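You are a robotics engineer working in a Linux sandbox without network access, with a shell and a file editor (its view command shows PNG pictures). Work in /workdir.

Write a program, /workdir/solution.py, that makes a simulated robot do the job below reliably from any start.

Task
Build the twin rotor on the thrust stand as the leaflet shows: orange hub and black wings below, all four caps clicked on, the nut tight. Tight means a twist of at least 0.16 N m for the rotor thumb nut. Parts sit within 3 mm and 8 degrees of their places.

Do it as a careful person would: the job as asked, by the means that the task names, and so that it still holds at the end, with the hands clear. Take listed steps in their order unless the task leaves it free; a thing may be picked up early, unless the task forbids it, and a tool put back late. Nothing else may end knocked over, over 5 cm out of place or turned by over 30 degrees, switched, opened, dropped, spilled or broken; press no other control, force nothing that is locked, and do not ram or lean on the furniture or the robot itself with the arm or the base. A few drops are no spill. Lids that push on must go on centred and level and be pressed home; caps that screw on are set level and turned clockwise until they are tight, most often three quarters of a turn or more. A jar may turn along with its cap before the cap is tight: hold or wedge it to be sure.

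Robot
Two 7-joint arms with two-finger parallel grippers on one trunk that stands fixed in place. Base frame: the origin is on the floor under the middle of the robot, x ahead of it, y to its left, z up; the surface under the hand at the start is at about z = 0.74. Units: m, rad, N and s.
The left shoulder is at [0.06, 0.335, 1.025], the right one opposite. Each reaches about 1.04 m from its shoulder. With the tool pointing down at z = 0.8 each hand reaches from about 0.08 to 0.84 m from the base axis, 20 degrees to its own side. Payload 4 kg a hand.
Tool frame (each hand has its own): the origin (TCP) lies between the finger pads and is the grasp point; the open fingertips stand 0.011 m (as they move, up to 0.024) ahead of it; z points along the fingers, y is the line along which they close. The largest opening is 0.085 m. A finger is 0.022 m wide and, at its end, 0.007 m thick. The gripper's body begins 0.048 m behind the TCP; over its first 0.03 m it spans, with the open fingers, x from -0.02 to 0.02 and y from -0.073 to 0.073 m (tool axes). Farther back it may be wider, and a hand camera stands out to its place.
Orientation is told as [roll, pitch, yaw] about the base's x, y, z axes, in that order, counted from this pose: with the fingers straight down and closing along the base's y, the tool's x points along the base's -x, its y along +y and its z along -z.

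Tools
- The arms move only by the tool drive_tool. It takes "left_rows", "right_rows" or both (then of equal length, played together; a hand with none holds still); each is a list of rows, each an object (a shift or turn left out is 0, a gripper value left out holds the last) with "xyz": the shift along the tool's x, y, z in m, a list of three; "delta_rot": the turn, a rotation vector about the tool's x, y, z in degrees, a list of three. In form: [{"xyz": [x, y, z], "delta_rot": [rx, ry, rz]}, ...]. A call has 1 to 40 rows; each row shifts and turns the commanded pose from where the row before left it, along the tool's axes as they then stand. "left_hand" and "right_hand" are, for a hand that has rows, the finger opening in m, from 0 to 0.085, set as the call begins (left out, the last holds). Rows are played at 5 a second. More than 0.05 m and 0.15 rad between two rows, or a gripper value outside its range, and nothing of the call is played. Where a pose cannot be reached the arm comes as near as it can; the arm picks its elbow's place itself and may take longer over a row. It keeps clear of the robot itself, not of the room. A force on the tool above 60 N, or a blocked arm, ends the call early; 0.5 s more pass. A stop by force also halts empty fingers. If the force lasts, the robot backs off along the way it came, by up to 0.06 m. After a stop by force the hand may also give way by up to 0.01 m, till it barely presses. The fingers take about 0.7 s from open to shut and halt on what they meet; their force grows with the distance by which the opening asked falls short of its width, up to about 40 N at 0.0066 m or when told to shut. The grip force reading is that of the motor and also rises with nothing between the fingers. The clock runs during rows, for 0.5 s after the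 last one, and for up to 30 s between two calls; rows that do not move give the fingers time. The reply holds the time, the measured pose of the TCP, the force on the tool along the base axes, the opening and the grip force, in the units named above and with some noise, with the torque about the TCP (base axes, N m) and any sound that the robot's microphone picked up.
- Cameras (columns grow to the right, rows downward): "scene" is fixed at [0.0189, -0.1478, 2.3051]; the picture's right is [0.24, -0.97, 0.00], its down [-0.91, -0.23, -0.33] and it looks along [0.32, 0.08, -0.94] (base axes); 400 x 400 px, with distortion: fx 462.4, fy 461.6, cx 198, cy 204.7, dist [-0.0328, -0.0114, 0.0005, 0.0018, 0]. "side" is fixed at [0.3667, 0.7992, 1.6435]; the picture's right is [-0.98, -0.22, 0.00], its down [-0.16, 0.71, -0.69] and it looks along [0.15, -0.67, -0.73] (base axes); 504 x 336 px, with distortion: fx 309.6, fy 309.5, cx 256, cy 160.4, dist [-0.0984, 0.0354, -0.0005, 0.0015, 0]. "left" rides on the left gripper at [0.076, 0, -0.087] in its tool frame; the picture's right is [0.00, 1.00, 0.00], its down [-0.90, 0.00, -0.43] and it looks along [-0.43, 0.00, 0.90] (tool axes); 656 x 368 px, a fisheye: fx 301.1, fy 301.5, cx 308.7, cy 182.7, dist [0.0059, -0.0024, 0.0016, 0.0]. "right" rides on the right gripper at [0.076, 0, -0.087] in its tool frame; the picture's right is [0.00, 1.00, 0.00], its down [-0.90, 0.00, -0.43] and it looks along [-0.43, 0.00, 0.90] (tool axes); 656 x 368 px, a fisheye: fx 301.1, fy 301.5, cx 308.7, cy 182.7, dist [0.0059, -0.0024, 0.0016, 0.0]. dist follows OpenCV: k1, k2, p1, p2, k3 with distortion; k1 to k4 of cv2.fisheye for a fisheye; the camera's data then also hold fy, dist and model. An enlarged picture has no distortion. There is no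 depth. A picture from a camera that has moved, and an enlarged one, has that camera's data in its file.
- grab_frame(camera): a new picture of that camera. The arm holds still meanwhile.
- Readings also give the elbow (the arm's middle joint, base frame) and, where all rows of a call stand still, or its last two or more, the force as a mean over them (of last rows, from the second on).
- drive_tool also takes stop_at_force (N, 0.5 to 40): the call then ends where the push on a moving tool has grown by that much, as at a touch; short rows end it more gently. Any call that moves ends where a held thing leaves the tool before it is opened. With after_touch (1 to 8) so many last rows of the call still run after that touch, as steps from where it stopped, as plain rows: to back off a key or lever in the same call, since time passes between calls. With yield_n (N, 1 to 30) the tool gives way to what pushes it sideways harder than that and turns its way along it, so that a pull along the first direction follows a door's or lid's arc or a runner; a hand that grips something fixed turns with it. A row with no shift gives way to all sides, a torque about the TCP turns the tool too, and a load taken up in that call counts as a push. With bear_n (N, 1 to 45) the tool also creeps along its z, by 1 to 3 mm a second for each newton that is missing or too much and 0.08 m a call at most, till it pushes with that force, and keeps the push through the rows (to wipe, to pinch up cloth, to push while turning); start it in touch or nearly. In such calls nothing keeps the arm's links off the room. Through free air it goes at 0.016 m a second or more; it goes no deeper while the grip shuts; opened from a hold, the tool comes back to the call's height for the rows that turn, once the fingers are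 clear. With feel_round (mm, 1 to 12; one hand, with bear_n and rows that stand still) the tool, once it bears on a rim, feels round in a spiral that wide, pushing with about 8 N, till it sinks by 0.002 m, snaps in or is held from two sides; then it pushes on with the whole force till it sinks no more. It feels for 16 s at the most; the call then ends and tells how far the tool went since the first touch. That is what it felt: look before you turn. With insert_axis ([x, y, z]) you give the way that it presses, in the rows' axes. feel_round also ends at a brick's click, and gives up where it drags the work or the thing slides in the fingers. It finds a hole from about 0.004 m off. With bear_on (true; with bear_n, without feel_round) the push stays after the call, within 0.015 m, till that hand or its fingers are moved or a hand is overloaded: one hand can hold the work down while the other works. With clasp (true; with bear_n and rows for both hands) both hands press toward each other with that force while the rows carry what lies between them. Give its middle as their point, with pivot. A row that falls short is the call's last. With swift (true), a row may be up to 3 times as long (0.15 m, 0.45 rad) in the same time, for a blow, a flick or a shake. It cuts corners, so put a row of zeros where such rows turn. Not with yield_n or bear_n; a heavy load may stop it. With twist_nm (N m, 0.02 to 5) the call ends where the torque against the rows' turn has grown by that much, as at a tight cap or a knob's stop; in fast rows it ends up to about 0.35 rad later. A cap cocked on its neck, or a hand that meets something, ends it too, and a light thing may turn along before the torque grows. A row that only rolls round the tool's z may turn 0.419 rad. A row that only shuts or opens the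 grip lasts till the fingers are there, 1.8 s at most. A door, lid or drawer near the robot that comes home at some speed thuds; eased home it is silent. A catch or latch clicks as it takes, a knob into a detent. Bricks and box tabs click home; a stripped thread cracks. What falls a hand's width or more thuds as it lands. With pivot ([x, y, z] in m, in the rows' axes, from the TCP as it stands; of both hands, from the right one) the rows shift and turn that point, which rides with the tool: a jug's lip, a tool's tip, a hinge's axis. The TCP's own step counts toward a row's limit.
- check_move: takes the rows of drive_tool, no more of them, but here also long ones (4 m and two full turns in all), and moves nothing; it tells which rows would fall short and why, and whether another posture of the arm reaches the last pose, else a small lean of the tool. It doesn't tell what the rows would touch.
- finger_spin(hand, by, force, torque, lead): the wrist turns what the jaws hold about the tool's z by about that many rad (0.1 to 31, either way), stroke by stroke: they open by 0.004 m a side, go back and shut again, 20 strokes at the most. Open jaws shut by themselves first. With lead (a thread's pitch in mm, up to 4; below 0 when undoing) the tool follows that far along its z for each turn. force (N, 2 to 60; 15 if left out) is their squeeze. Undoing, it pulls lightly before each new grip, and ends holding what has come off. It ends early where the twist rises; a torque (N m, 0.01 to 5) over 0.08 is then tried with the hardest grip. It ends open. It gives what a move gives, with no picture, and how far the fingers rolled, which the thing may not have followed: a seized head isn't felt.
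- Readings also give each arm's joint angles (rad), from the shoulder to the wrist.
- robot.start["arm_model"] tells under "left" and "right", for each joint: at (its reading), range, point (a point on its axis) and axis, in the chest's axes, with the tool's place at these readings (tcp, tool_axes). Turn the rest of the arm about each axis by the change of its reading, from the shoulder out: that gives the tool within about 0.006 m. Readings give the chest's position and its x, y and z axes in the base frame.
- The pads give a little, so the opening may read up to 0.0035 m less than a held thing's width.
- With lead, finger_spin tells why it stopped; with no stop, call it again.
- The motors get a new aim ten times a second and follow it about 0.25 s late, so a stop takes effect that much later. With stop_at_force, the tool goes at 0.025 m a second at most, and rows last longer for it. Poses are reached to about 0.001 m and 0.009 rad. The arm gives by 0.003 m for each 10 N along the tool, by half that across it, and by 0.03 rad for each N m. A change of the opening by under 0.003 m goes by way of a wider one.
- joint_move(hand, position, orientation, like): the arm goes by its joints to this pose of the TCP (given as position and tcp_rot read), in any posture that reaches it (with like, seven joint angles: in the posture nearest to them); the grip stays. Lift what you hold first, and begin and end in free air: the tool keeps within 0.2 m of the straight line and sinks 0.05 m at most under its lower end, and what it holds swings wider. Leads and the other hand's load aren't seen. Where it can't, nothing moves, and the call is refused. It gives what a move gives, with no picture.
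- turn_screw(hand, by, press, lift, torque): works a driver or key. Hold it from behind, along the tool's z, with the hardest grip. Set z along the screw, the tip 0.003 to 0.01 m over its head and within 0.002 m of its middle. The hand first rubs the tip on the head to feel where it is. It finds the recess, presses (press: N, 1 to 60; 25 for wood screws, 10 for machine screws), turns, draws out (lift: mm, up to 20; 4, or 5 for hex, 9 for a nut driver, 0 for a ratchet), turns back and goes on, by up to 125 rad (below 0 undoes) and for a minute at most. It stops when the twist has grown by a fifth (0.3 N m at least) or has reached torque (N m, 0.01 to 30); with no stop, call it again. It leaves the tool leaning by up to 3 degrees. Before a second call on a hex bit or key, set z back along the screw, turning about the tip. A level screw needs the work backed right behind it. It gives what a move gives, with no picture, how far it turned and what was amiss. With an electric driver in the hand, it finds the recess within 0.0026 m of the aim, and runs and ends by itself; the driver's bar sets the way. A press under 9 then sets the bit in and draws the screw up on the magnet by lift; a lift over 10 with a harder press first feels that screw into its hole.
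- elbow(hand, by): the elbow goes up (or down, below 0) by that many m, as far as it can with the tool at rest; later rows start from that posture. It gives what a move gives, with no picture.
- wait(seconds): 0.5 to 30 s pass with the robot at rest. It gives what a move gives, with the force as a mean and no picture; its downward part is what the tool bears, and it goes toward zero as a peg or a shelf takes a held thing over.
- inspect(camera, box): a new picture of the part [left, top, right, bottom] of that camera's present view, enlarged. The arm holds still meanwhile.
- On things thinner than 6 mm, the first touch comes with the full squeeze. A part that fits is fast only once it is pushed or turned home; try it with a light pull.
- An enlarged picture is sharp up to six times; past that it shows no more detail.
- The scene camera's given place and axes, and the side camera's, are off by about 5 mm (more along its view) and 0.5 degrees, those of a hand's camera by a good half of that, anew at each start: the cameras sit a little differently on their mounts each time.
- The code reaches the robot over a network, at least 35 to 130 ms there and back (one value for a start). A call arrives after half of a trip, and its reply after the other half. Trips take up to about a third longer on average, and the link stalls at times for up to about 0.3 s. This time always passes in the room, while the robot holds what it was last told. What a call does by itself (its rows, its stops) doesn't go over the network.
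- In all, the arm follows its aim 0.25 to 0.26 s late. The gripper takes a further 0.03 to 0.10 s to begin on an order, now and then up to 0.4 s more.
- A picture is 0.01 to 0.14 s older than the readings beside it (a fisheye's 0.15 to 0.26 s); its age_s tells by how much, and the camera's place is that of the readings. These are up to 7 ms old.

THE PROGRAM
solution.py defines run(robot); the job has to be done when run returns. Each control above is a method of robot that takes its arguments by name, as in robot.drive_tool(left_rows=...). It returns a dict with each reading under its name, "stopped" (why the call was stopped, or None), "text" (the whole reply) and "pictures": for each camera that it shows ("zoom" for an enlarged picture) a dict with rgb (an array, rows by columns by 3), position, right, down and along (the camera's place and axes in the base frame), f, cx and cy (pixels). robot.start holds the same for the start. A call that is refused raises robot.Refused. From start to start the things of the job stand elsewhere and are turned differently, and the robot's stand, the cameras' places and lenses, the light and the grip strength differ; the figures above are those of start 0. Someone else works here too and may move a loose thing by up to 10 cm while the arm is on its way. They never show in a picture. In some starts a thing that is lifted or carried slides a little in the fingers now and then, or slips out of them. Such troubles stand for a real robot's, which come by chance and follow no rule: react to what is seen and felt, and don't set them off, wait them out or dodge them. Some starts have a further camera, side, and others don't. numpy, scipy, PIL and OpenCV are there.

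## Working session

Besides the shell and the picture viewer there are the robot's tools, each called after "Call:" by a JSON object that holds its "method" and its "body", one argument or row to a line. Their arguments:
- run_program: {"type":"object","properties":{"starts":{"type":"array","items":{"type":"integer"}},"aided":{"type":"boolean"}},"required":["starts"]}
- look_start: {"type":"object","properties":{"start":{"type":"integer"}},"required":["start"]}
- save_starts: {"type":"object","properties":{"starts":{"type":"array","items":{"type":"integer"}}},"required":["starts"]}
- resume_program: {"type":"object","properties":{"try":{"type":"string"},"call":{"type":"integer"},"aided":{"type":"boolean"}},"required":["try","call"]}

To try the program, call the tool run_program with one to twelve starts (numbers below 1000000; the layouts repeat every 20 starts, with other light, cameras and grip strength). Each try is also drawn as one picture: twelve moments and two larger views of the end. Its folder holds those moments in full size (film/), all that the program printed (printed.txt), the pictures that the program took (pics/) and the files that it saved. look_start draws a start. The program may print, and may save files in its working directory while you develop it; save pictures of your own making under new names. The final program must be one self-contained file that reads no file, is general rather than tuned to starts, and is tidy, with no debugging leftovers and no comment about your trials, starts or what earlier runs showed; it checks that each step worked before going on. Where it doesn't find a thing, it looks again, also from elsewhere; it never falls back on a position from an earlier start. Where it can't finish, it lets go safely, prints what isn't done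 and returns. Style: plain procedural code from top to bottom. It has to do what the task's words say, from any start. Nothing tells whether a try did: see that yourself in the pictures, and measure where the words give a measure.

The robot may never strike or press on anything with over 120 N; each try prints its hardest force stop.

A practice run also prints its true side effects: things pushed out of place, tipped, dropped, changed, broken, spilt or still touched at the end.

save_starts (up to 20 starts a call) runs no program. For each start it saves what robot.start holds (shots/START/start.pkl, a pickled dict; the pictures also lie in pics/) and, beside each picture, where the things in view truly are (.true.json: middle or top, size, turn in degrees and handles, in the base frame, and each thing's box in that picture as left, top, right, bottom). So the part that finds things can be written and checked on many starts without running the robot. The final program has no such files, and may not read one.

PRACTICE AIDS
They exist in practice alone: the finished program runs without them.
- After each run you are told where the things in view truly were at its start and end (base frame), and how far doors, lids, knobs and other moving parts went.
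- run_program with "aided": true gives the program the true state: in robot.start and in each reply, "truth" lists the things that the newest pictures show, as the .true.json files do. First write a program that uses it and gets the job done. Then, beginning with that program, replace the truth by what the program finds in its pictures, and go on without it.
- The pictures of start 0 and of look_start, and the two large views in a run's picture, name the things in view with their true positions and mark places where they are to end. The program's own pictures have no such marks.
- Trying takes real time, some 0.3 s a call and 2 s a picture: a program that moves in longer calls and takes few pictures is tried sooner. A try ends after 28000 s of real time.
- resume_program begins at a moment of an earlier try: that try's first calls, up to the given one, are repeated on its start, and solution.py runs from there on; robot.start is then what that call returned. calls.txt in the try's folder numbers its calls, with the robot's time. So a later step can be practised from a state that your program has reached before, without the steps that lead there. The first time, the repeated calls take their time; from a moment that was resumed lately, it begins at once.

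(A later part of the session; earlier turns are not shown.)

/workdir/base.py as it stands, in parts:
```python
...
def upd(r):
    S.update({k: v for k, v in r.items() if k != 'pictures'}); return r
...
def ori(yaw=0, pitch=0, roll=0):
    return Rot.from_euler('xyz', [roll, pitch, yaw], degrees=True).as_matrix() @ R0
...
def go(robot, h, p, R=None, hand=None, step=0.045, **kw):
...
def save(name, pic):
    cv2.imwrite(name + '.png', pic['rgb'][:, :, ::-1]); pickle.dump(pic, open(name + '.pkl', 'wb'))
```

Call:
{"method": "run_program", "body": {
  "starts": [0],
  "aided": true
}}

```text
start 0: the program ran to its end; ended at 3 s after 7 calls; force stops 0; side effects: none; picture: runs/002_start0/film.png
truly, at the start (base frame, m): ring motor middle [0.381, -0.043, 0.75], turned 1.0 degrees; orange rotor hub middle [0.617, 0.228, 0.757], turned 19.0 degrees; black rotor wing middle [0.385, 0.061, 0.744], turned 1.0 degrees; black rotor wing middle [0.483, 0.388, 0.746], turned 78.0 degrees; spacer sleeve middle [0.477, -0.072, 0.75], turned 12.0 degrees; ring motor middle [0.479, 0.124, 0.75], turned 113.0 degrees; blue rotor hub middle [0.614, -0.453, 0.757], turned 102.0 degrees; white rotor wing middle [0.443, -0.418, 0.744], turned -115.0 degrees; white rotor wing middle [0.79, -0.267, 0.744], turned -72.0 degrees; solar panel middle [0.757, 0.002, 0.748], turned -19.0 degrees; pin cap middle [0.56, 0.419, 0.747], turned 77.0 degrees; pin cap middle [0.362, 0.119, 0.747], turned -121.0 degrees; pin cap middle [0.334, -0.174, 0.747], turned 17.0 degrees; pin cap middle [0.476, -0.017, 0.747], turned -136.0 degrees; rotor thumb nut middle [0.648, 0.032, 0.748], turned -130.0 degrees; wing rest middle [0.47, 0.249, 0.745], turned 78.0 degrees
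truly, at the end (base frame, m): ring motor middle [0.381, -0.043, 0.75], turned 1.0 degrees; orange rotor hub middle [0.617, 0.228, 0.757], turned 19.0 degrees; black rotor wing middle [0.385, 0.061, 0.744], turned 1.0 degrees; black rotor wing middle [0.483, 0.388, 0.746], turned 78.0 degrees; spacer sleeve middle [0.477, -0.072, 0.75], turned 12.0 degrees; ring motor middle [0.479, 0.124, 0.75], turned 113.0 degrees; blue rotor hub middle [0.614, -0.453, 0.757], turned 102.0 degrees; white rotor wing middle [0.443, -0.418, 0.744], turned -115.0 degrees; white rotor wing middle [0.79, -0.267, 0.744], turned -72.0 degrees; solar panel middle [0.757, 0.002, 0.748], turned -19.0 degrees; pin cap middle [0.56, 0.419, 0.747], turned 77.0 degrees; pin cap middle [0.362, 0.119, 0.747], turned -121.0 degrees; pin cap middle [0.334, -0.174, 0.747], turned 17.0 degrees; pin cap middle [0.476, -0.017, 0.747], turned -136.0 degrees; rotor thumb nut middle [0.648, 0.032, 0.748], turned -130.0 degrees; leaflet middle [0.867, 0.325, 0.873], turned -90.0 degrees
[-0.171, 0.457, -0.349, 1.527, 0.375, 0.599, 2.798]
left_elbow: [0.239, 0.3663, 1.4034]
right_position: [0.4169, -0.1941, 1.1305]
right_tcp_rot: [0.0, 0.0, 0.0]
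right_ft_force: [0.7, 0.2, -0.7]
right_torque: [0.0, 0.03, 0.0]
right_width: 0.0851
right_grip_force: 0.1
right_joint angles: [-0.311, 0.258, -0.899, 1.389, 0.201, 1.588, 2.574]
right_elbow: [0.1545, -0.3698, 1.4337]
left joints allow a turn about the tool's z of: [0.698, -6.283]
chest position: [0.0, 0.0001, 1.0248]
chest axes: [[1.0, 0.0, -0.0001], [0.0, 1.0, 0.0], [0.0001, 0.0, 1.0]] ['stopped', 'text', 't', 'left_position', 'left_tcp_rot', 'left_ft_force', 'left_torque', 'left_width', 'left_grip_force', 'left_joint angles', 'left_elbow', 'right_position', 'right_tcp_rot', 'right_ft_force', 'right_torque', 'right_width', 'right_grip_force', 'right_joint angles', 'right_elbow', "left joints allow a turn about the tool's z of", 'chest position', 'chest axes', 'truth', 'pictures'] []
taken
1.09 times; it has an f, cx and cy of its own {'position': array([0.5894, 0.301 , 1.0585]), 'right': array([-0.001 ,  1.    ,  0.0013]), 'down': array([ 4.927e-01, -6.000e-04,  8.702e-01]), 'along': array([ 0.8702,  0.0015, -0.4927]), 'f': 329.1, 'cx': 324.8, 'cy': 325.0, 'age_s': 0.224, 'rgb': (656, 656, 3)}
3.06 times; it has an f, cx and cy of its own {'position': array([0.5893, 0.3008, 1.0586]), 'right': array([-8.0e-04,  1.0e+00,  1.2e-03]), 'down': array([ 4.920e-01, -7.000e-04,  8.706e-01]), 'along': array([ 0.8706,  0.0013, -0.492 ]), 'f': 922.3, 'cx': 585.4, 'cy': 561.5, 'age_s': 0.234, 'rgb': (656, 656, 3)}
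3.05 times; it has an f, cx and cy of its own {'position': array([0.5893, 0.3007, 1.0585]), 'right': array([-7.0e-04,  1.0e+00,  1.5e-03]), 'down': array([ 0.4919, -0.001 ,  0.8707]), 'along': array([ 0.8707,  0.0013, -0.4919]), 'f': 917.7, 'cx': 61.3, 'cy': 561.3, 'age_s': 0.231, 'rgb': (656, 656, 3)}
3.08 times; it has an f, cx and cy of its own {'position': array([0.5893, 0.3007, 1.0585]), 'right': array([-6.0e-04,  1.0e+00,  1.6e-03]), 'down': array([ 0.4917, -0.0011,  0.8708]), 'along': array([ 0.8708,  0.0013, -0.4917]), 'f': 928.7, 'cx': 585.3, 'cy': 113.3, 'age_s': 0.237, 'rgb': (656, 656, 3)}
3.07 times; it has an f, cx and cy of its own {'position': array([0.5893, 0.3007, 1.0585]), 'right': array([-6.0e-04,  1.0e+00,  1.7e-03]), 'down': array([ 0.4916, -0.0012,  0.8708]), 'along': array([ 0.8708,  0.0013, -0.4916]), 'f': 924.1, 'cx': 61.3, 'cy': 113.8, 'age_s': 0.224, 'rgb': (656, 656, 3)}
```

```bash
cd /workdir; ls -R runs/002_start0; cat runs/002_start0/calls.txt; head -30 runs/002_start0/printed.txt
```

```text
runs/002_start0:
calls.txt
film
film.png
leaf.pkl
leaf.png
leaf0.pkl
leaf0.png
leaf1.pkl
leaf1.png
leaf2.pkl
leaf2.png
leaf3.pkl
leaf3.png
leaf4.pkl
leaf4.png
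pics
printed.txt
solution.py

runs/002_start0/film:
00_0s.png
01_0s.png
02_0s.png
03_0s.png
04_0s.png
05_0s.png
06_3s.png
07_3s.png
08_3s.png
09_3s.png
10_3s.png
11_3s.png

runs/002_start0/pics:
000_left.json
000_left.png
000_right.json
000_right.png
000_scene.json
000_scene.png
000_side.json
000_side.png
002_left.json
002_left.png
003_zoom.json
003_zoom.png
004_zoom.json
004_zoom.png
005_zoom.json
005_zoom.png
006_zoom.json
006_zoom.png
007_zoom.json
007_zoom.png
1 2.2 s drive_tool
2 2.3 s grab_frame
3 2.4 s inspect
4 2.5 s inspect
5 2.6 s inspect
6 2.8 s inspect
7 2.9 s inspect
['ring motor', 'orange rotor hub', 'black rotor wing', 'black rotor wing', 'spacer sleeve', 'ring motor', 'blue rotor hub', 'white rotor wing', 'white rotor wing', 'solar panel', 'pin cap', 'pin cap', 'pin cap', 'pin cap', 'rotor thumb nut', 'wing rest']
t: 2.2
left_position: [0.7013, 0.3008, 1.0322]
left_tcp_rot: [0.003, -0.608, -0.003]
left_ft_force: [-0.4, 0.0, 0.0]
left_torque: [-0.01, -0.01, 0.02]
left_width: 0.0849
left_grip_force: 0.1
left_joint angles: [-0.171, 0.457, -0.349, 1.527, 0.375, 0.599, 2.798]
left_elbow: [0.239, 0.3663, 1.4034]
right_position: [0.4169, -0.1941, 1.1305]
right_tcp_rot: [0.0, 0.0, 0.0]
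right_ft_force: [0.7, 0.2, -0.7]
right_torque: [0.0, 0.03, 0.0]
right_width: 0.0851
right_grip_force: 0.1
right_joint angles: [-0.311, 0.258, -0.899, 1.389, 0.201, 1.588, 2.574]
right_elbow: [0.1545, -0.3698, 1.4337]
left joints allow a turn about the tool's z of: [0.698, -6.283]
chest position: [0.0, 0.0001, 1.0248]
chest axes: [[1.0, 0.0, -0.0001], [0.0, 1.0, 0.0], [0.0001, 0.0, 1.0]] ['stopped', 'text', 't', 'left_position', 'left_tcp_rot', 'left_ft_force', 'left_torque', 'left_width', 'left_grip_force', 'left_joint angles', 'left_elbow', 'right_position', 'right_tcp_rot', 'right_ft_force', 'right_torque', 'right_width', 'right_grip_force', 'right_joint angles', 'right_elbow', "left joints allow a turn about the tool's z of", 'chest position', 'chest axes', 'truth', 'pictures'] []
taken
1.09 times; it has an f, cx and cy of its own {'position': array([0.5894, 0.301 , 1.0585]), 'right': array([-0.001 ,  1.    ,  0.0013]), 'down': array([ 4.927e-01, -6.000e-04,  8.702e-01]), 'along': array([ 0.8702,  0.0015, -0.4927]), 'f': 329.1, 'cx': 324.8, 'cy': 325.0, 'age_s': 0.224, 'rgb': (656, 656, 3)}
3.06 times; it has an f, cx and cy of its own {'position': array([0.5893, 0.3008, 1.0586]), 'right': array([-8.0e-04,  1.0e+00,  1.2e-03]), 'down': array([ 4.920e-01, -7.000e-04,  8.706e-01]), 'along': array([ 0.8706,  0.0013, -0.492 ]), 'f': 922.3, 'cx': 585.4, 'cy': 561.5, 'age_s': 0.234, 'rgb': (656, 656, 3)}
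3.05 times; it has an f, cx and cy of its own {'position': array([0.5893, 0.3007, 1.0585]), 'right': array([-7.0e-04,  1.0e+00,  1.5e-03]), 'down': array([ 0.4919, -0.001 ,  0.8707]), 'along': array([ 0.8707,  0.0013, -0.4919]), 'f': 917.7, 'cx': 61.3, 'cy': 561.3, 'age_s': 0.231, 'rgb': (656, 656, 3)}
3.08 times; it has an f, cx and cy of its own {'position': array([0.5893, 0.3007, 1.0585]), 'right': array([-6.0e-04,  1.0e+00,  1.6e-03]), 'down': array([ 0.4917, -0.0011,  0.8708]), 'along': array([ 0.8708,  0.0013, -0.4917]), 'f': 928.7, 'cx': 585.3, 'cy': 113.3, 'age_s': 0.237, 'rgb': (656, 656, 3)}
3.07 times; it has an f, cx and cy of its own {'position': array([0.5893, 0.3007, 1.0585]), 'right': array([-6.0e-04,  1.0e+00,  1.7e-03]), 'down': array([ 0.4916, -0.0012,  0.8708]), 'along': array([ 0.8708,  0.0013, -0.4916]), 'f': 924.1, 'cx': 61.3, 'cy': 113.8, 'age_s': 0.224, 'rgb': (656, 656, 3)}
```

View /workdir/runs/002_start0/leaf0.png

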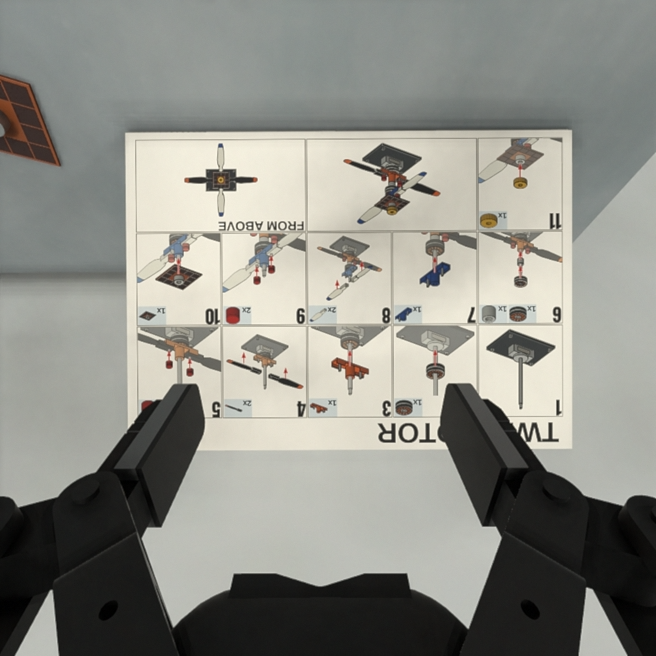

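```bash
cd /workdir; cat base.py > solution.py; cat >> solution.py <<'E'
def proj(c,P):
    d=np.array(P)-c['position']; x,y,z=d@c['right'],d@c['down'],d@c['along']
    r=np.hypot(x,y); th=np.arctan2(r,z)
    return c['cx']+c['f']*th*x/r, c['cy']+c['f']*th*y/r
def run(robot):
    upd(robot.start)
    r=go(robot,'left',[0.72,0.325,1.07],ori(0,-35))
    r=robot.grab_frame(camera='left'); save('leaf',r['pictures']['left'])
    k=0
    for y in (85,140,195):
        for x in (175,245,315,385):
            r=robot.inspect(camera='left',box=[x-50,y-50,x+50,y+50]); save(f'leaf{k}',r['pictures']['zoom']);k+=1
E
```

```text
(no output)
```

Call:
{"method": "run_program", "body": {
  "starts": [0],
  "aided": true
}}

```text
start 0: the program ran to its end; ended at 4 s after 14 calls; force stops 0; side effects: none; picture: runs/003_start0/film.png
truly, at the start (base frame, m): ring motor middle [0.381, -0.043, 0.75], turned 1.0 degrees; orange rotor hub middle [0.617, 0.228, 0.757], turned 19.0 degrees; black rotor wing middle [0.385, 0.061, 0.744], turned 1.0 degrees; black rotor wing middle [0.483, 0.388, 0.746], turned 78.0 degrees; spacer sleeve middle [0.477, -0.072, 0.75], turned 12.0 degrees; ring motor middle [0.479, 0.124, 0.75], turned 113.0 degrees; blue rotor hub middle [0.614, -0.453, 0.757], turned 102.0 degrees; white rotor wing middle [0.443, -0.418, 0.744], turned -115.0 degrees; white rotor wing middle [0.79, -0.267, 0.744], turned -72.0 degrees; solar panel middle [0.757, 0.002, 0.748], turned -19.0 degrees; pin cap middle [0.56, 0.419, 0.747], turned 77.0 degrees; pin cap middle [0.362, 0.119, 0.747], turned -121.0 degrees; pin cap middle [0.334, -0.174, 0.747], turned 17.0 degrees; pin cap middle [0.476, -0.017, 0.747], turned -136.0 degrees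; rotor thumb nut middle [0.648, 0.032, 0.748], turned -130.0 degrees; wing rest middle [0.47, 0.249, 0.745], turned 78.0 degrees
truly, at the end (base frame, m): ring motor middle [0.381, -0.043, 0.75], turned 1.0 degrees; orange rotor hub middle [0.617, 0.228, 0.757], turned 19.0 degrees; black rotor wing middle [0.385, 0.061, 0.744], turned 1.0 degrees; black rotor wing middle [0.483, 0.388, 0.746], turned 78.0 degrees; spacer sleeve middle [0.477, -0.072, 0.75], turned 12.0 degrees; ring motor middle [0.479, 0.124, 0.75], turned 113.0 degrees; blue rotor hub middle [0.614, -0.453, 0.757], turned 102.0 degrees; white rotor wing middle [0.443, -0.418, 0.744], turned -115.0 degrees; white rotor wing middle [0.79, -0.267, 0.744], turned -72.0 degrees; solar panel middle [0.757, 0.002, 0.748], turned -19.0 degrees; pin cap middle [0.56, 0.419, 0.747], turned 77.0 degrees; pin cap middle [0.362, 0.119, 0.747], turned -121.0 degrees; pin cap middle [0.334, -0.174, 0.747], turned 17.0 degrees; pin cap middle [0.476, -0.017, 0.747], turned -136.0 degrees; rotor thumb nut middle [0.648, 0.032, 0.748], turned -130.0 degrees; leaflet middle [0.867, 0.325, 0.873], turned -90.0 degrees
```

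```bash
cd /workdir/runs/003_start0; python3 -c "
import cv2,numpy as np
ims=[cv2.imread(f'leaf{k}.png')[40:-40,80:-80] for k in range(12)]
M=np.vstack([np.hstack(ims[i*4:i*4+4]) for i in range(3)])
cv2.imwrite('/workdir/mont.png',M[::-1,::-1]); print(M.shape)"
```

```text
(1728, 1984, 3)
```

View /workdir/mont.png

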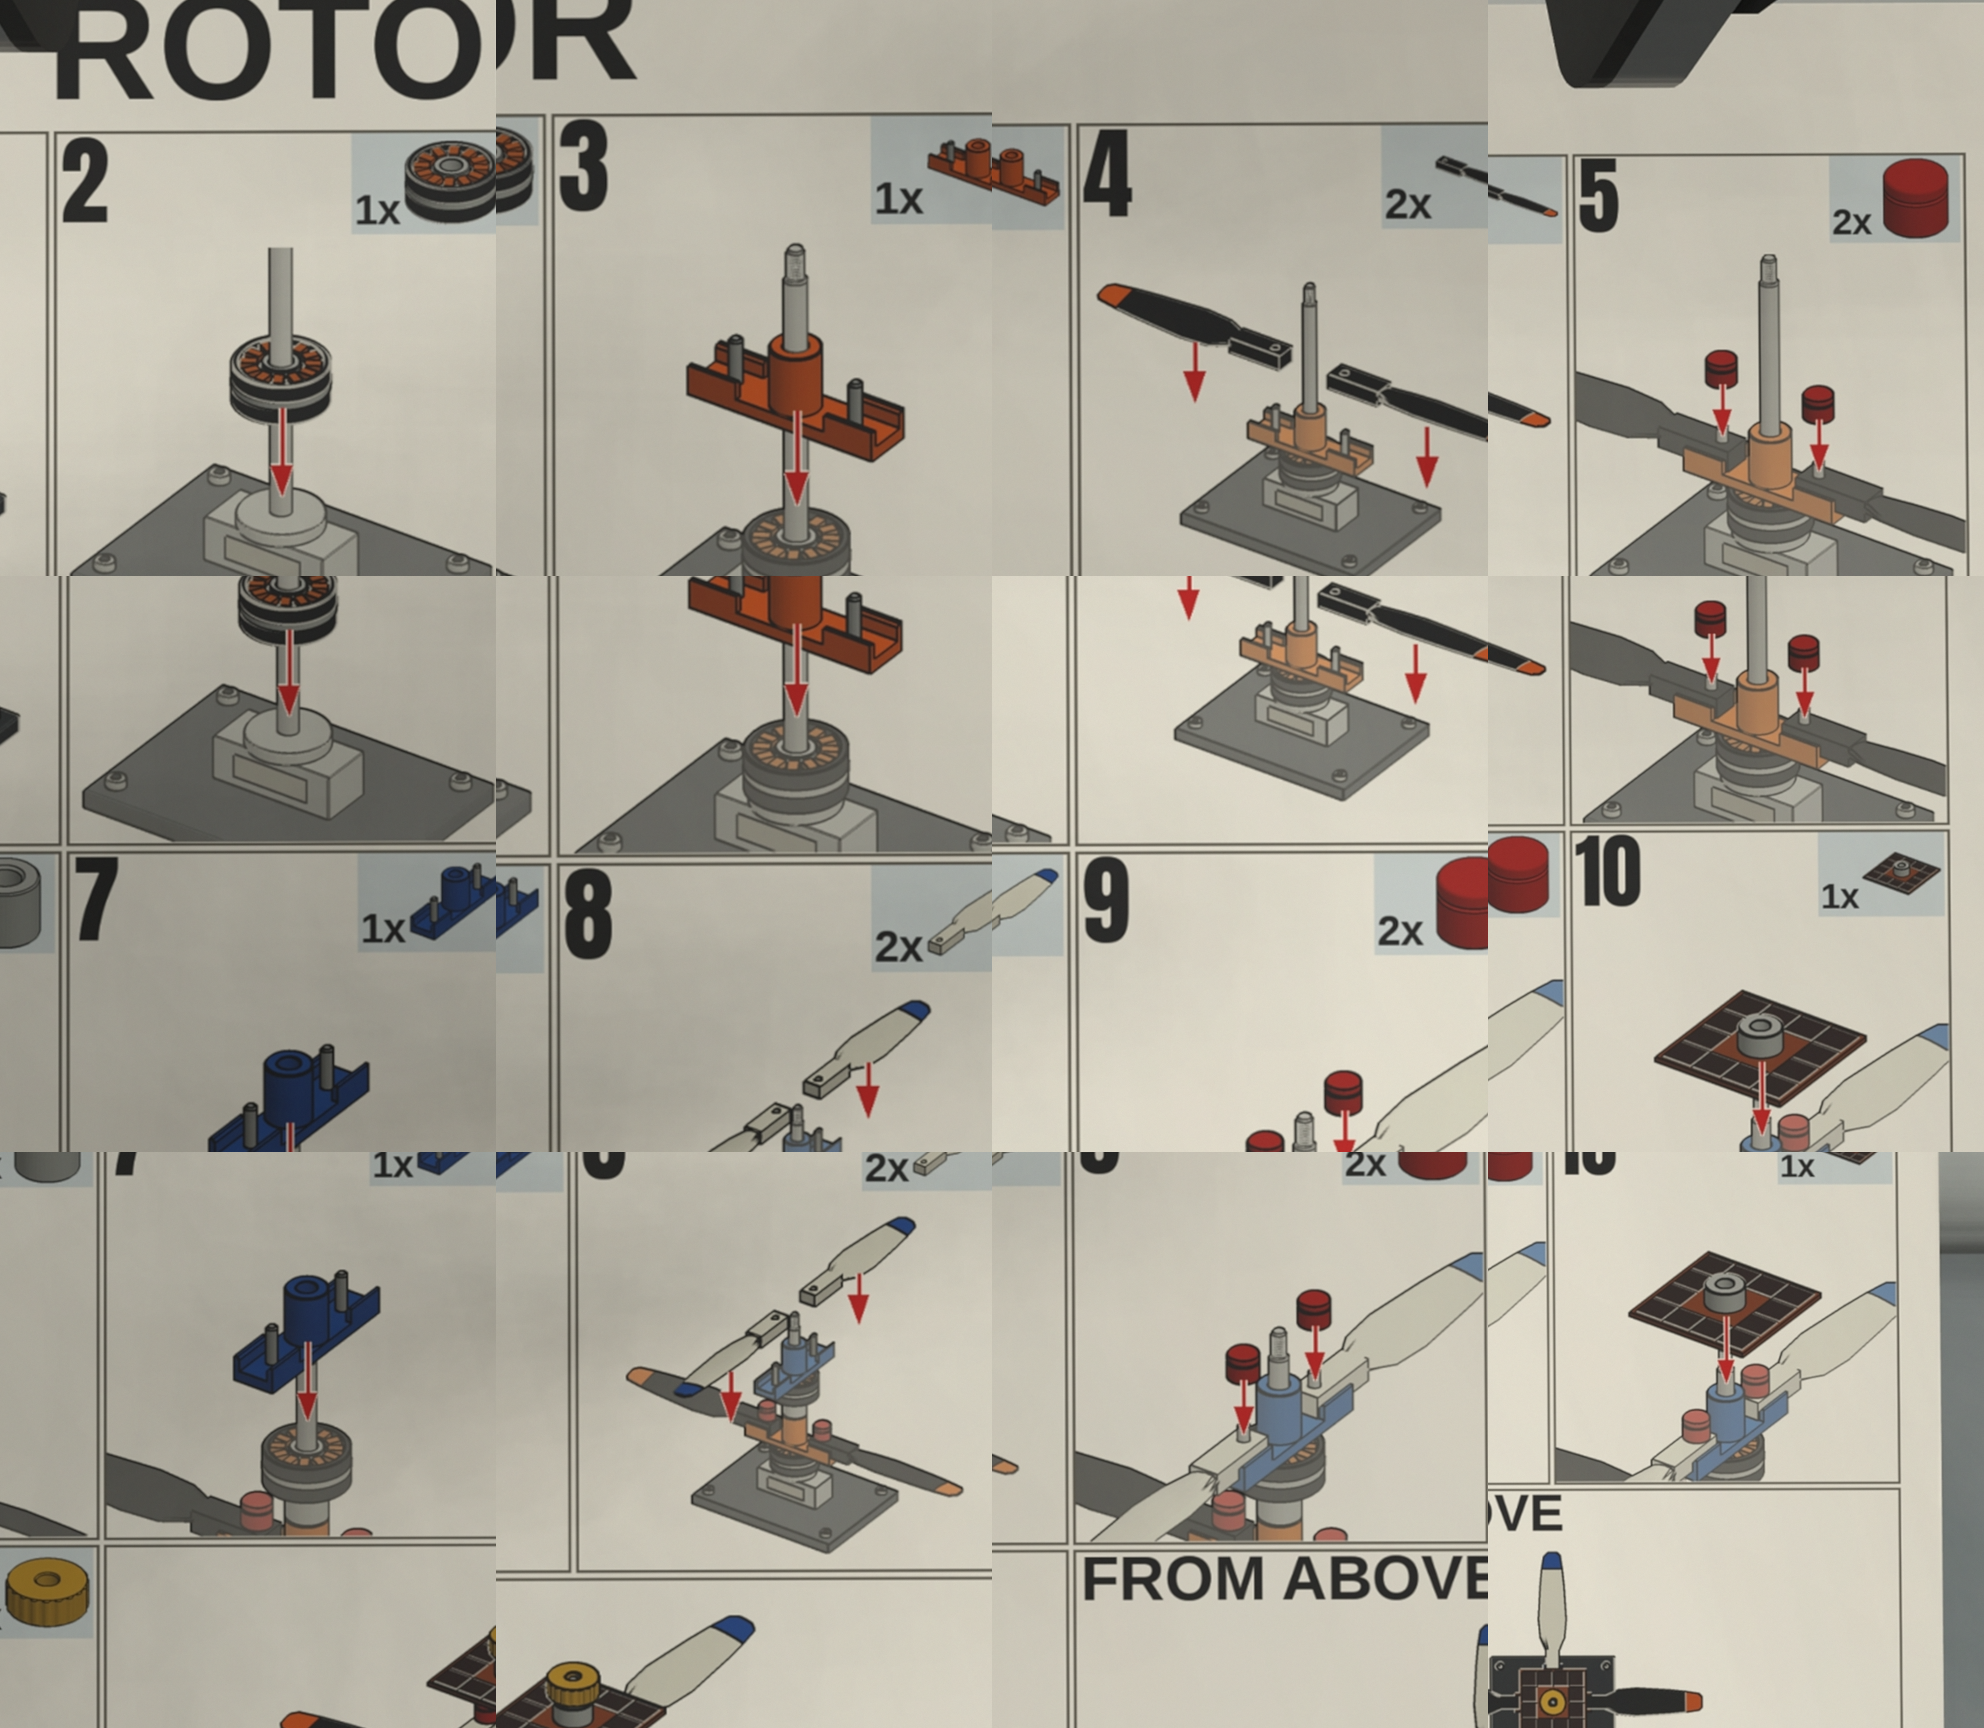

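```bash
cd /workdir; cat >> base.py <<'E'
def proj(c,P):
    d=np.array(P)-c['position']; x,y,z=d@c['right'],d@c['down'],d@c['along']
    r=np.hypot(x,y); th=np.arctan2(r,z)
    return c['cx']+c['f']*th*x/r, c['cy']+c['f']*th*y/r
def zoom(robot,h,P,half,name):
    c=robot.grab_frame(camera=h)['pictures'][h]
    u,v=proj(c,P)
    u=np.clip(u,half,656-half); v=np.clip(v,half,368-half)
    r=robot.inspect(camera=h,box=[int(u-half),int(v-half),int(u+half),int(v+half)]); save(name,r['pictures']['zoom']); return r
E
cat base.py > solution.py; cat >> solution.py <<'E'
def run(robot):
    upd(robot.start)
    r=go(robot,'left',[0.72,0.325,1.07],ori(0,-35))
    k=0
    for x,y in [(440,130),(440,65),(350,65),(240,65)]:
            r=robot.inspect(camera='left',box=[x-55,y-55,x+55,y+55]); save(f'leaf{k}',r['pictures']['zoom']);k+=1
    go(robot,'left',[0.45,0.3,1.1],ori(0,0))
    go(robot,'right',[0.45,-0.0,1.0],ori(0,0))
    r=zoom(robot,'right',[0.57,0.0,0.82],100,'stand0'); print(r['truth'])
    go(robot,'right',[0.44,-0.0,0.86],ori(0,-50))
    r=zoom(robot,'right',[0.57,0.0,0.84],130,'stand1'); print(r['truth'])
    go(robot,'right',[0.44,-0.0,1.05],ori(0,0))
    go(robot,'right',[0.40,-0.3,1.05],ori(0,0))
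    for n,P in [('hub',[0.617,0.228,0.757]),('wing',[0.385,0.061,0.744]),('wing2',[0.483,0.388,0.746]),('cap',[0.56,0.419,0.747]),('motor',[0.479,0.124,0.75])]:
        go(robot,'left',np.array(P)+[0.0,0,0.12],ori(0,0))
        zoom(robot,'left',P,{'wing':140,'wing2':140,'hub':90}.get(n,55),n)
E
```

```text
(no output)
```

Call:
{"method": "run_program", "body": {
  "starts": [0],
  "aided": true
}}

```text
start 0: the program ran to its end; ended at 29 s after 29 calls; force stops 0; side effects: none; picture: runs/004_start0/film.png
truly, at the start (base frame, m): ring motor middle [0.381, -0.043, 0.75], turned 1.0 degrees; orange rotor hub middle [0.617, 0.228, 0.757], turned 19.0 degrees; black rotor wing middle [0.385, 0.061, 0.744], turned 1.0 degrees; black rotor wing middle [0.483, 0.388, 0.746], turned 78.0 degrees; spacer sleeve middle [0.477, -0.072, 0.75], turned 12.0 degrees; ring motor middle [0.479, 0.124, 0.75], turned 113.0 degrees; blue rotor hub middle [0.614, -0.453, 0.757], turned 102.0 degrees; white rotor wing middle [0.443, -0.418, 0.744], turned -115.0 degrees; white rotor wing middle [0.79, -0.267, 0.744], turned -72.0 degrees; solar panel middle [0.757, 0.002, 0.748], turned -19.0 degrees; pin cap middle [0.56, 0.419, 0.747], turned 77.0 degrees; pin cap middle [0.362, 0.119, 0.747], turned -121.0 degrees; pin cap middle [0.334, -0.174, 0.747], turned 17.0 degrees; pin cap middle [0.476, -0.017, 0.747], turned -136.0 degrees; rotor thumb nut middle [0.648, 0.032, 0.748], turned -130.0 degrees; wing rest middle [0.47, 0.249, 0.745], turned 78.0 degrees
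truly, at the end (base frame, m): ring motor middle [0.381, -0.043, 0.75], turned 1.0 degrees; orange rotor hub middle [0.617, 0.228, 0.757], turned 19.0 degrees; black rotor wing middle [0.385, 0.061, 0.744], turned 1.0 degrees; black rotor wing middle [0.483, 0.388, 0.746], turned 78.0 degrees; spacer sleeve middle [0.477, -0.072, 0.75], turned 12.0 degrees; ring motor middle [0.479, 0.124, 0.75], turned 113.0 degrees; blue rotor hub middle [0.614, -0.453, 0.757], turned 102.0 degrees; white rotor wing middle [0.443, -0.418, 0.744], turned -115.0 degrees; white rotor wing middle [0.79, -0.267, 0.744], turned -72.0 degrees; solar panel middle [0.757, 0.002, 0.748], turned -19.0 degrees; pin cap middle [0.56, 0.419, 0.747], turned 77.0 degrees; pin cap middle [0.362, 0.119, 0.747], turned -121.0 degrees; pin cap middle [0.334, -0.174, 0.747], turned 17.0 degrees; pin cap middle [0.476, -0.017, 0.747], turned -136.0 degrees; rotor thumb nut middle [0.648, 0.032, 0.748], turned -130.0 degrees; wing rest middle [0.47, 0.249, 0.745], turned 78.0 degrees
32, 0.032, 0.016], 'yaw': -130.0, 'tilt': 0, 'foot_top_z': [0.74, 0.756]}, {'name': 'wing rest', 'centre': [0.47, 0.249, 0.745], 'size': [0.14, 0.11, 0.01], 'yaw': 78.0, 'tilt': 0, 'foot_top_z': [0.74, 0.75]}]
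[{'name': 'ring motor', 'centre': [0.381, -0.043, 0.75], 'size': [0.044, 0.044, 0.02], 'yaw': 1.0, 'tilt': 0, 'foot_top_z': [0.74, 0.76]}, {'name': 'orange rotor hub', 'centre': [0.617, 0.228, 0.757], 'size': [0.092, 0.023, 0.034], 'yaw': 19.0, 'tilt': 0, 'foot_top_z': [0.74, 0.774]}, {'name': 'black rotor wing', 'centre': [0.385, 0.061, 0.744], 'size': [0.159, 0.033, 0.012], 'yaw': 1.0, 'tilt': 3, 'foot_top_z': [0.734, 0.754]}, {'name': 'black rotor wing', 'centre': [0.483, 0.388, 0.746], 'size': [0.159, 0.033, 0.012], 'yaw': 78.0, 'tilt': 4, 'foot_top_z': [0.734, 0.758]}, {'name': 'spacer sleeve', 'centre': [0.477, -0.072, 0.75], 'size': [0.022, 0.022, 0.02], 'yaw': 12.0, 'tilt': 0, 'foot_top_z': [0.74, 0.76]}, {'name': 'ring motor', 'centre': [0.479, 0.124, 0.75], 'size': [0.044, 0.044, 0.02], 'yaw': 113.0, 'tilt': 0, 'foot_top_z': [0.74, 0.76]}, {'name': 'blue rotor hub', 'centre': [0.614, -0.453, 0.757], 'size': [0.092, 0.023, 0.034], 'yaw': 102.0, 'tilt': 0, 'foot_top_z': [0.74, 0.774]}, {'name': 'white rotor wing', 'centre': [0.443, -0.418, 0.744], 'size': [0.159, 0.033, 0.012], 'yaw': -115.0, 'tilt': 3, 'foot_top_z': [0.734, 0.754]}, {'name': 'white rotor wing', 'centre': [0.79, -0.267, 0.744], 'size': [0.159, 0.033, 0.012], 'yaw': -72.0, 'tilt': 3, 'foot_top_z': [0.734, 0.754]}, {'name': 'solar panel', 'centre': [0.757, 0.002, 0.748], 'size': [0.08, 0.08, 0.016], 'yaw': -19.0, 'tilt': 0, 'foot_top_z': [0.74, 0.756]}, {'name': 'pin cap', 'centre': [0.56, 0.419, 0.747], 'size': [0.016, 0.016, 0.014], 'yaw': 77.0, 'tilt': 0, 'foot_top_z': [0.74, 0.754]}, {'name': 'pin cap', 'centre': [0.362, 0.119, 0.747], 'size': [0.016, 0.016, 0.014], 'yaw': -121.0, 'tilt': 0, 'foot_top_z': [0.74, 0.754]}, {'name': 'pin cap', 'centre': [0.334, -0.174, 0.747], 'size': [0.016, 0.016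, 0.014], 'yaw': 17.0, 'tilt': 0, 'foot_top_z': [0.74, 0.754]}, {'name': 'pin cap', 'centre': [0.476, -0.017, 0.747], 'size': [0.016, 0.016, 0.014], 'yaw': -136.0, 'tilt': 0, 'foot_top_z': [0.74, 0.754]}, {'name': 'rotor thumb nut', 'centre': [0.648, 0.032, 0.748], 'size': [0.032, 0.032, 0.016], 'yaw': -130.0, 'tilt': 0, 'foot_top_z': [0.74, 0.756]}, {'name': 'wing rest', 'centre': [0.47, 0.249, 0.745], 'size': [0.14, 0.11, 0.01], 'yaw': 78.0, 'tilt': 0, 'foot_top_z': [0.74, 0.75]}]
```

```bash
cd /workdir; ls runs runs/004_start0; cat > mont.py <<'E'
import sys,cv2,numpy as np
# usage: mont.py cols size files...
cols=int(sys.argv[1]); sz=int(sys.argv[2]); ims=[]
for f in sys.argv[3:]:
    im=cv2.imread(f); h,w=im.shape[:2]; s=sz/max(h,w)
    im=cv2.resize(im,(int(w*s),int(h*s)),interpolation=cv2.INTER_AREA if s<1 else cv2.INTER_CUBIC)
    cv2.putText(im,f.split('/')[-1][:-4],(3,14),0,0.45,(0,255,255),1)
    ims.append(im)
H=max(i.shape[0] for i in ims)
ims=[np.pad(i,((0,H-i.shape[0]),(0,sz-i.shape[1]),(0,0))) for i in ims]
while len(ims)%cols: ims.append(ims[0]*0)
cv2.imwrite('/workdir/mont.png',np.vstack([np.hstack(ims[i:i+cols]) for i in range(0,len(ims),cols)]))
E
cd runs/004_start0; python3 ../../mont.py 3 600 leaf[0-3].png stand0.png stand1.png
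```

```text
runs:
002_start0
003_start0
004_start0

runs/004_start0:
calls.txt
cap.pkl
cap.png
film
film.png
hub.pkl
hub.png
leaf0.pkl
leaf0.png
leaf1.pkl
leaf1.png
leaf2.pkl
leaf2.png
leaf3.pkl
leaf3.png
motor.pkl
motor.png
pics
printed.txt
solution.py
stand0.pkl
stand0.png
stand1.pkl
stand1.png
wing.pkl
wing.png
wing2.pkl
wing2.png
```

View /workdir/mont.png

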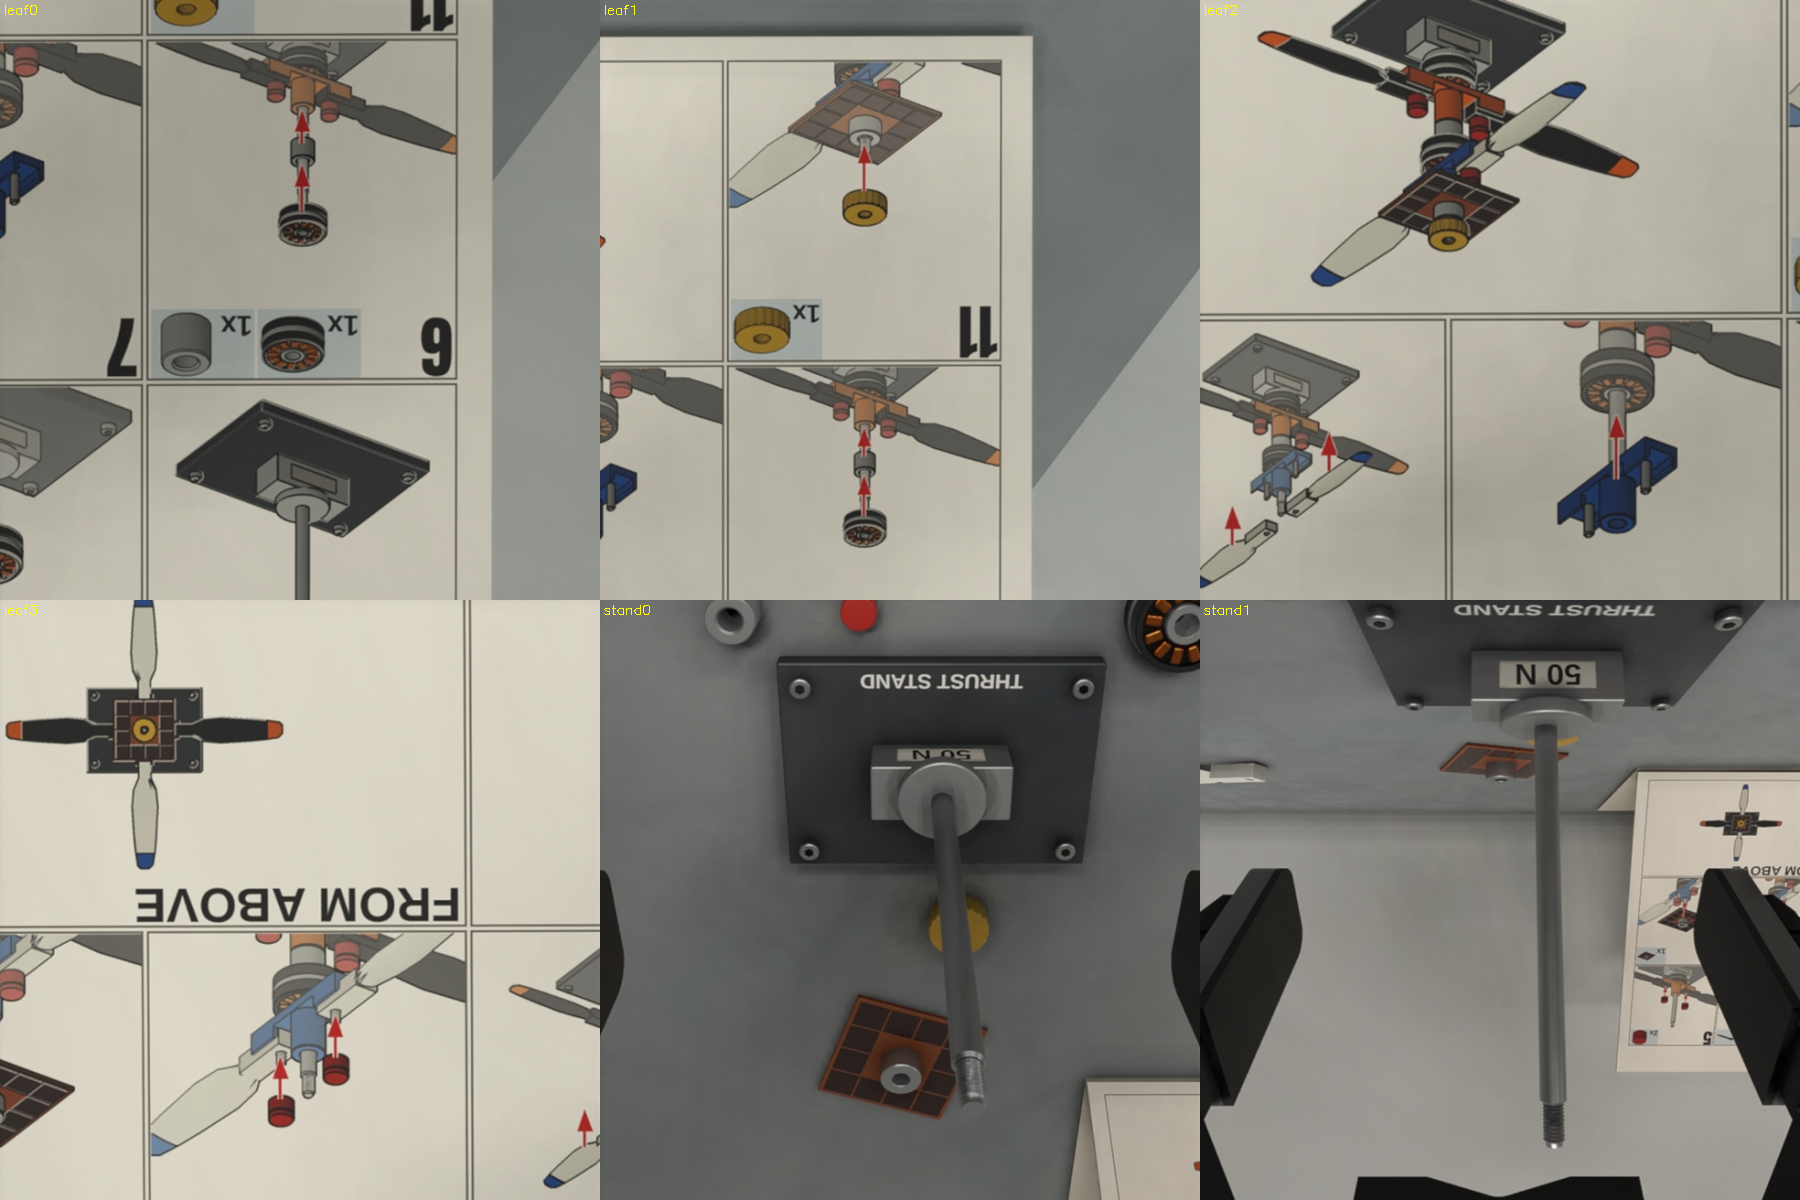

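```bash
cd /workdir/runs/004_start0; python3 ../../mont.py 3 600 hub.png wing.png wing2.png cap.png motor.png; cat calls.txt | head -40
```

```text
1 3.0 s drive_tool
2 3.0 s inspect
3 3.1 s inspect
4 3.3 s inspect
5 3.4 s inspect
6 5.6 s drive_tool
7 8.1 s drive_tool
8 8.2 s grab_frame
9 8.3 s inspect
10 10.8 s drive_tool
11 10.9 s grab_frame
12 10.9 s inspect
13 13.4 s drive_tool
14 16.2 s drive_tool
15 18.9 s drive_tool
16 19.0 s grab_frame
17 19.1 s inspect
18 21.8 s drive_tool
19 21.9 s grab_frame
20 22.0 s inspect
21 24.9 s drive_tool
22 25.0 s grab_frame
23 25.1 s inspect
24 26.9 s drive_tool
25 26.9 s grab_frame
26 27.0 s inspect
27 29.0 s drive_tool
28 29.1 s grab_frame
29 29.2 s inspect
```

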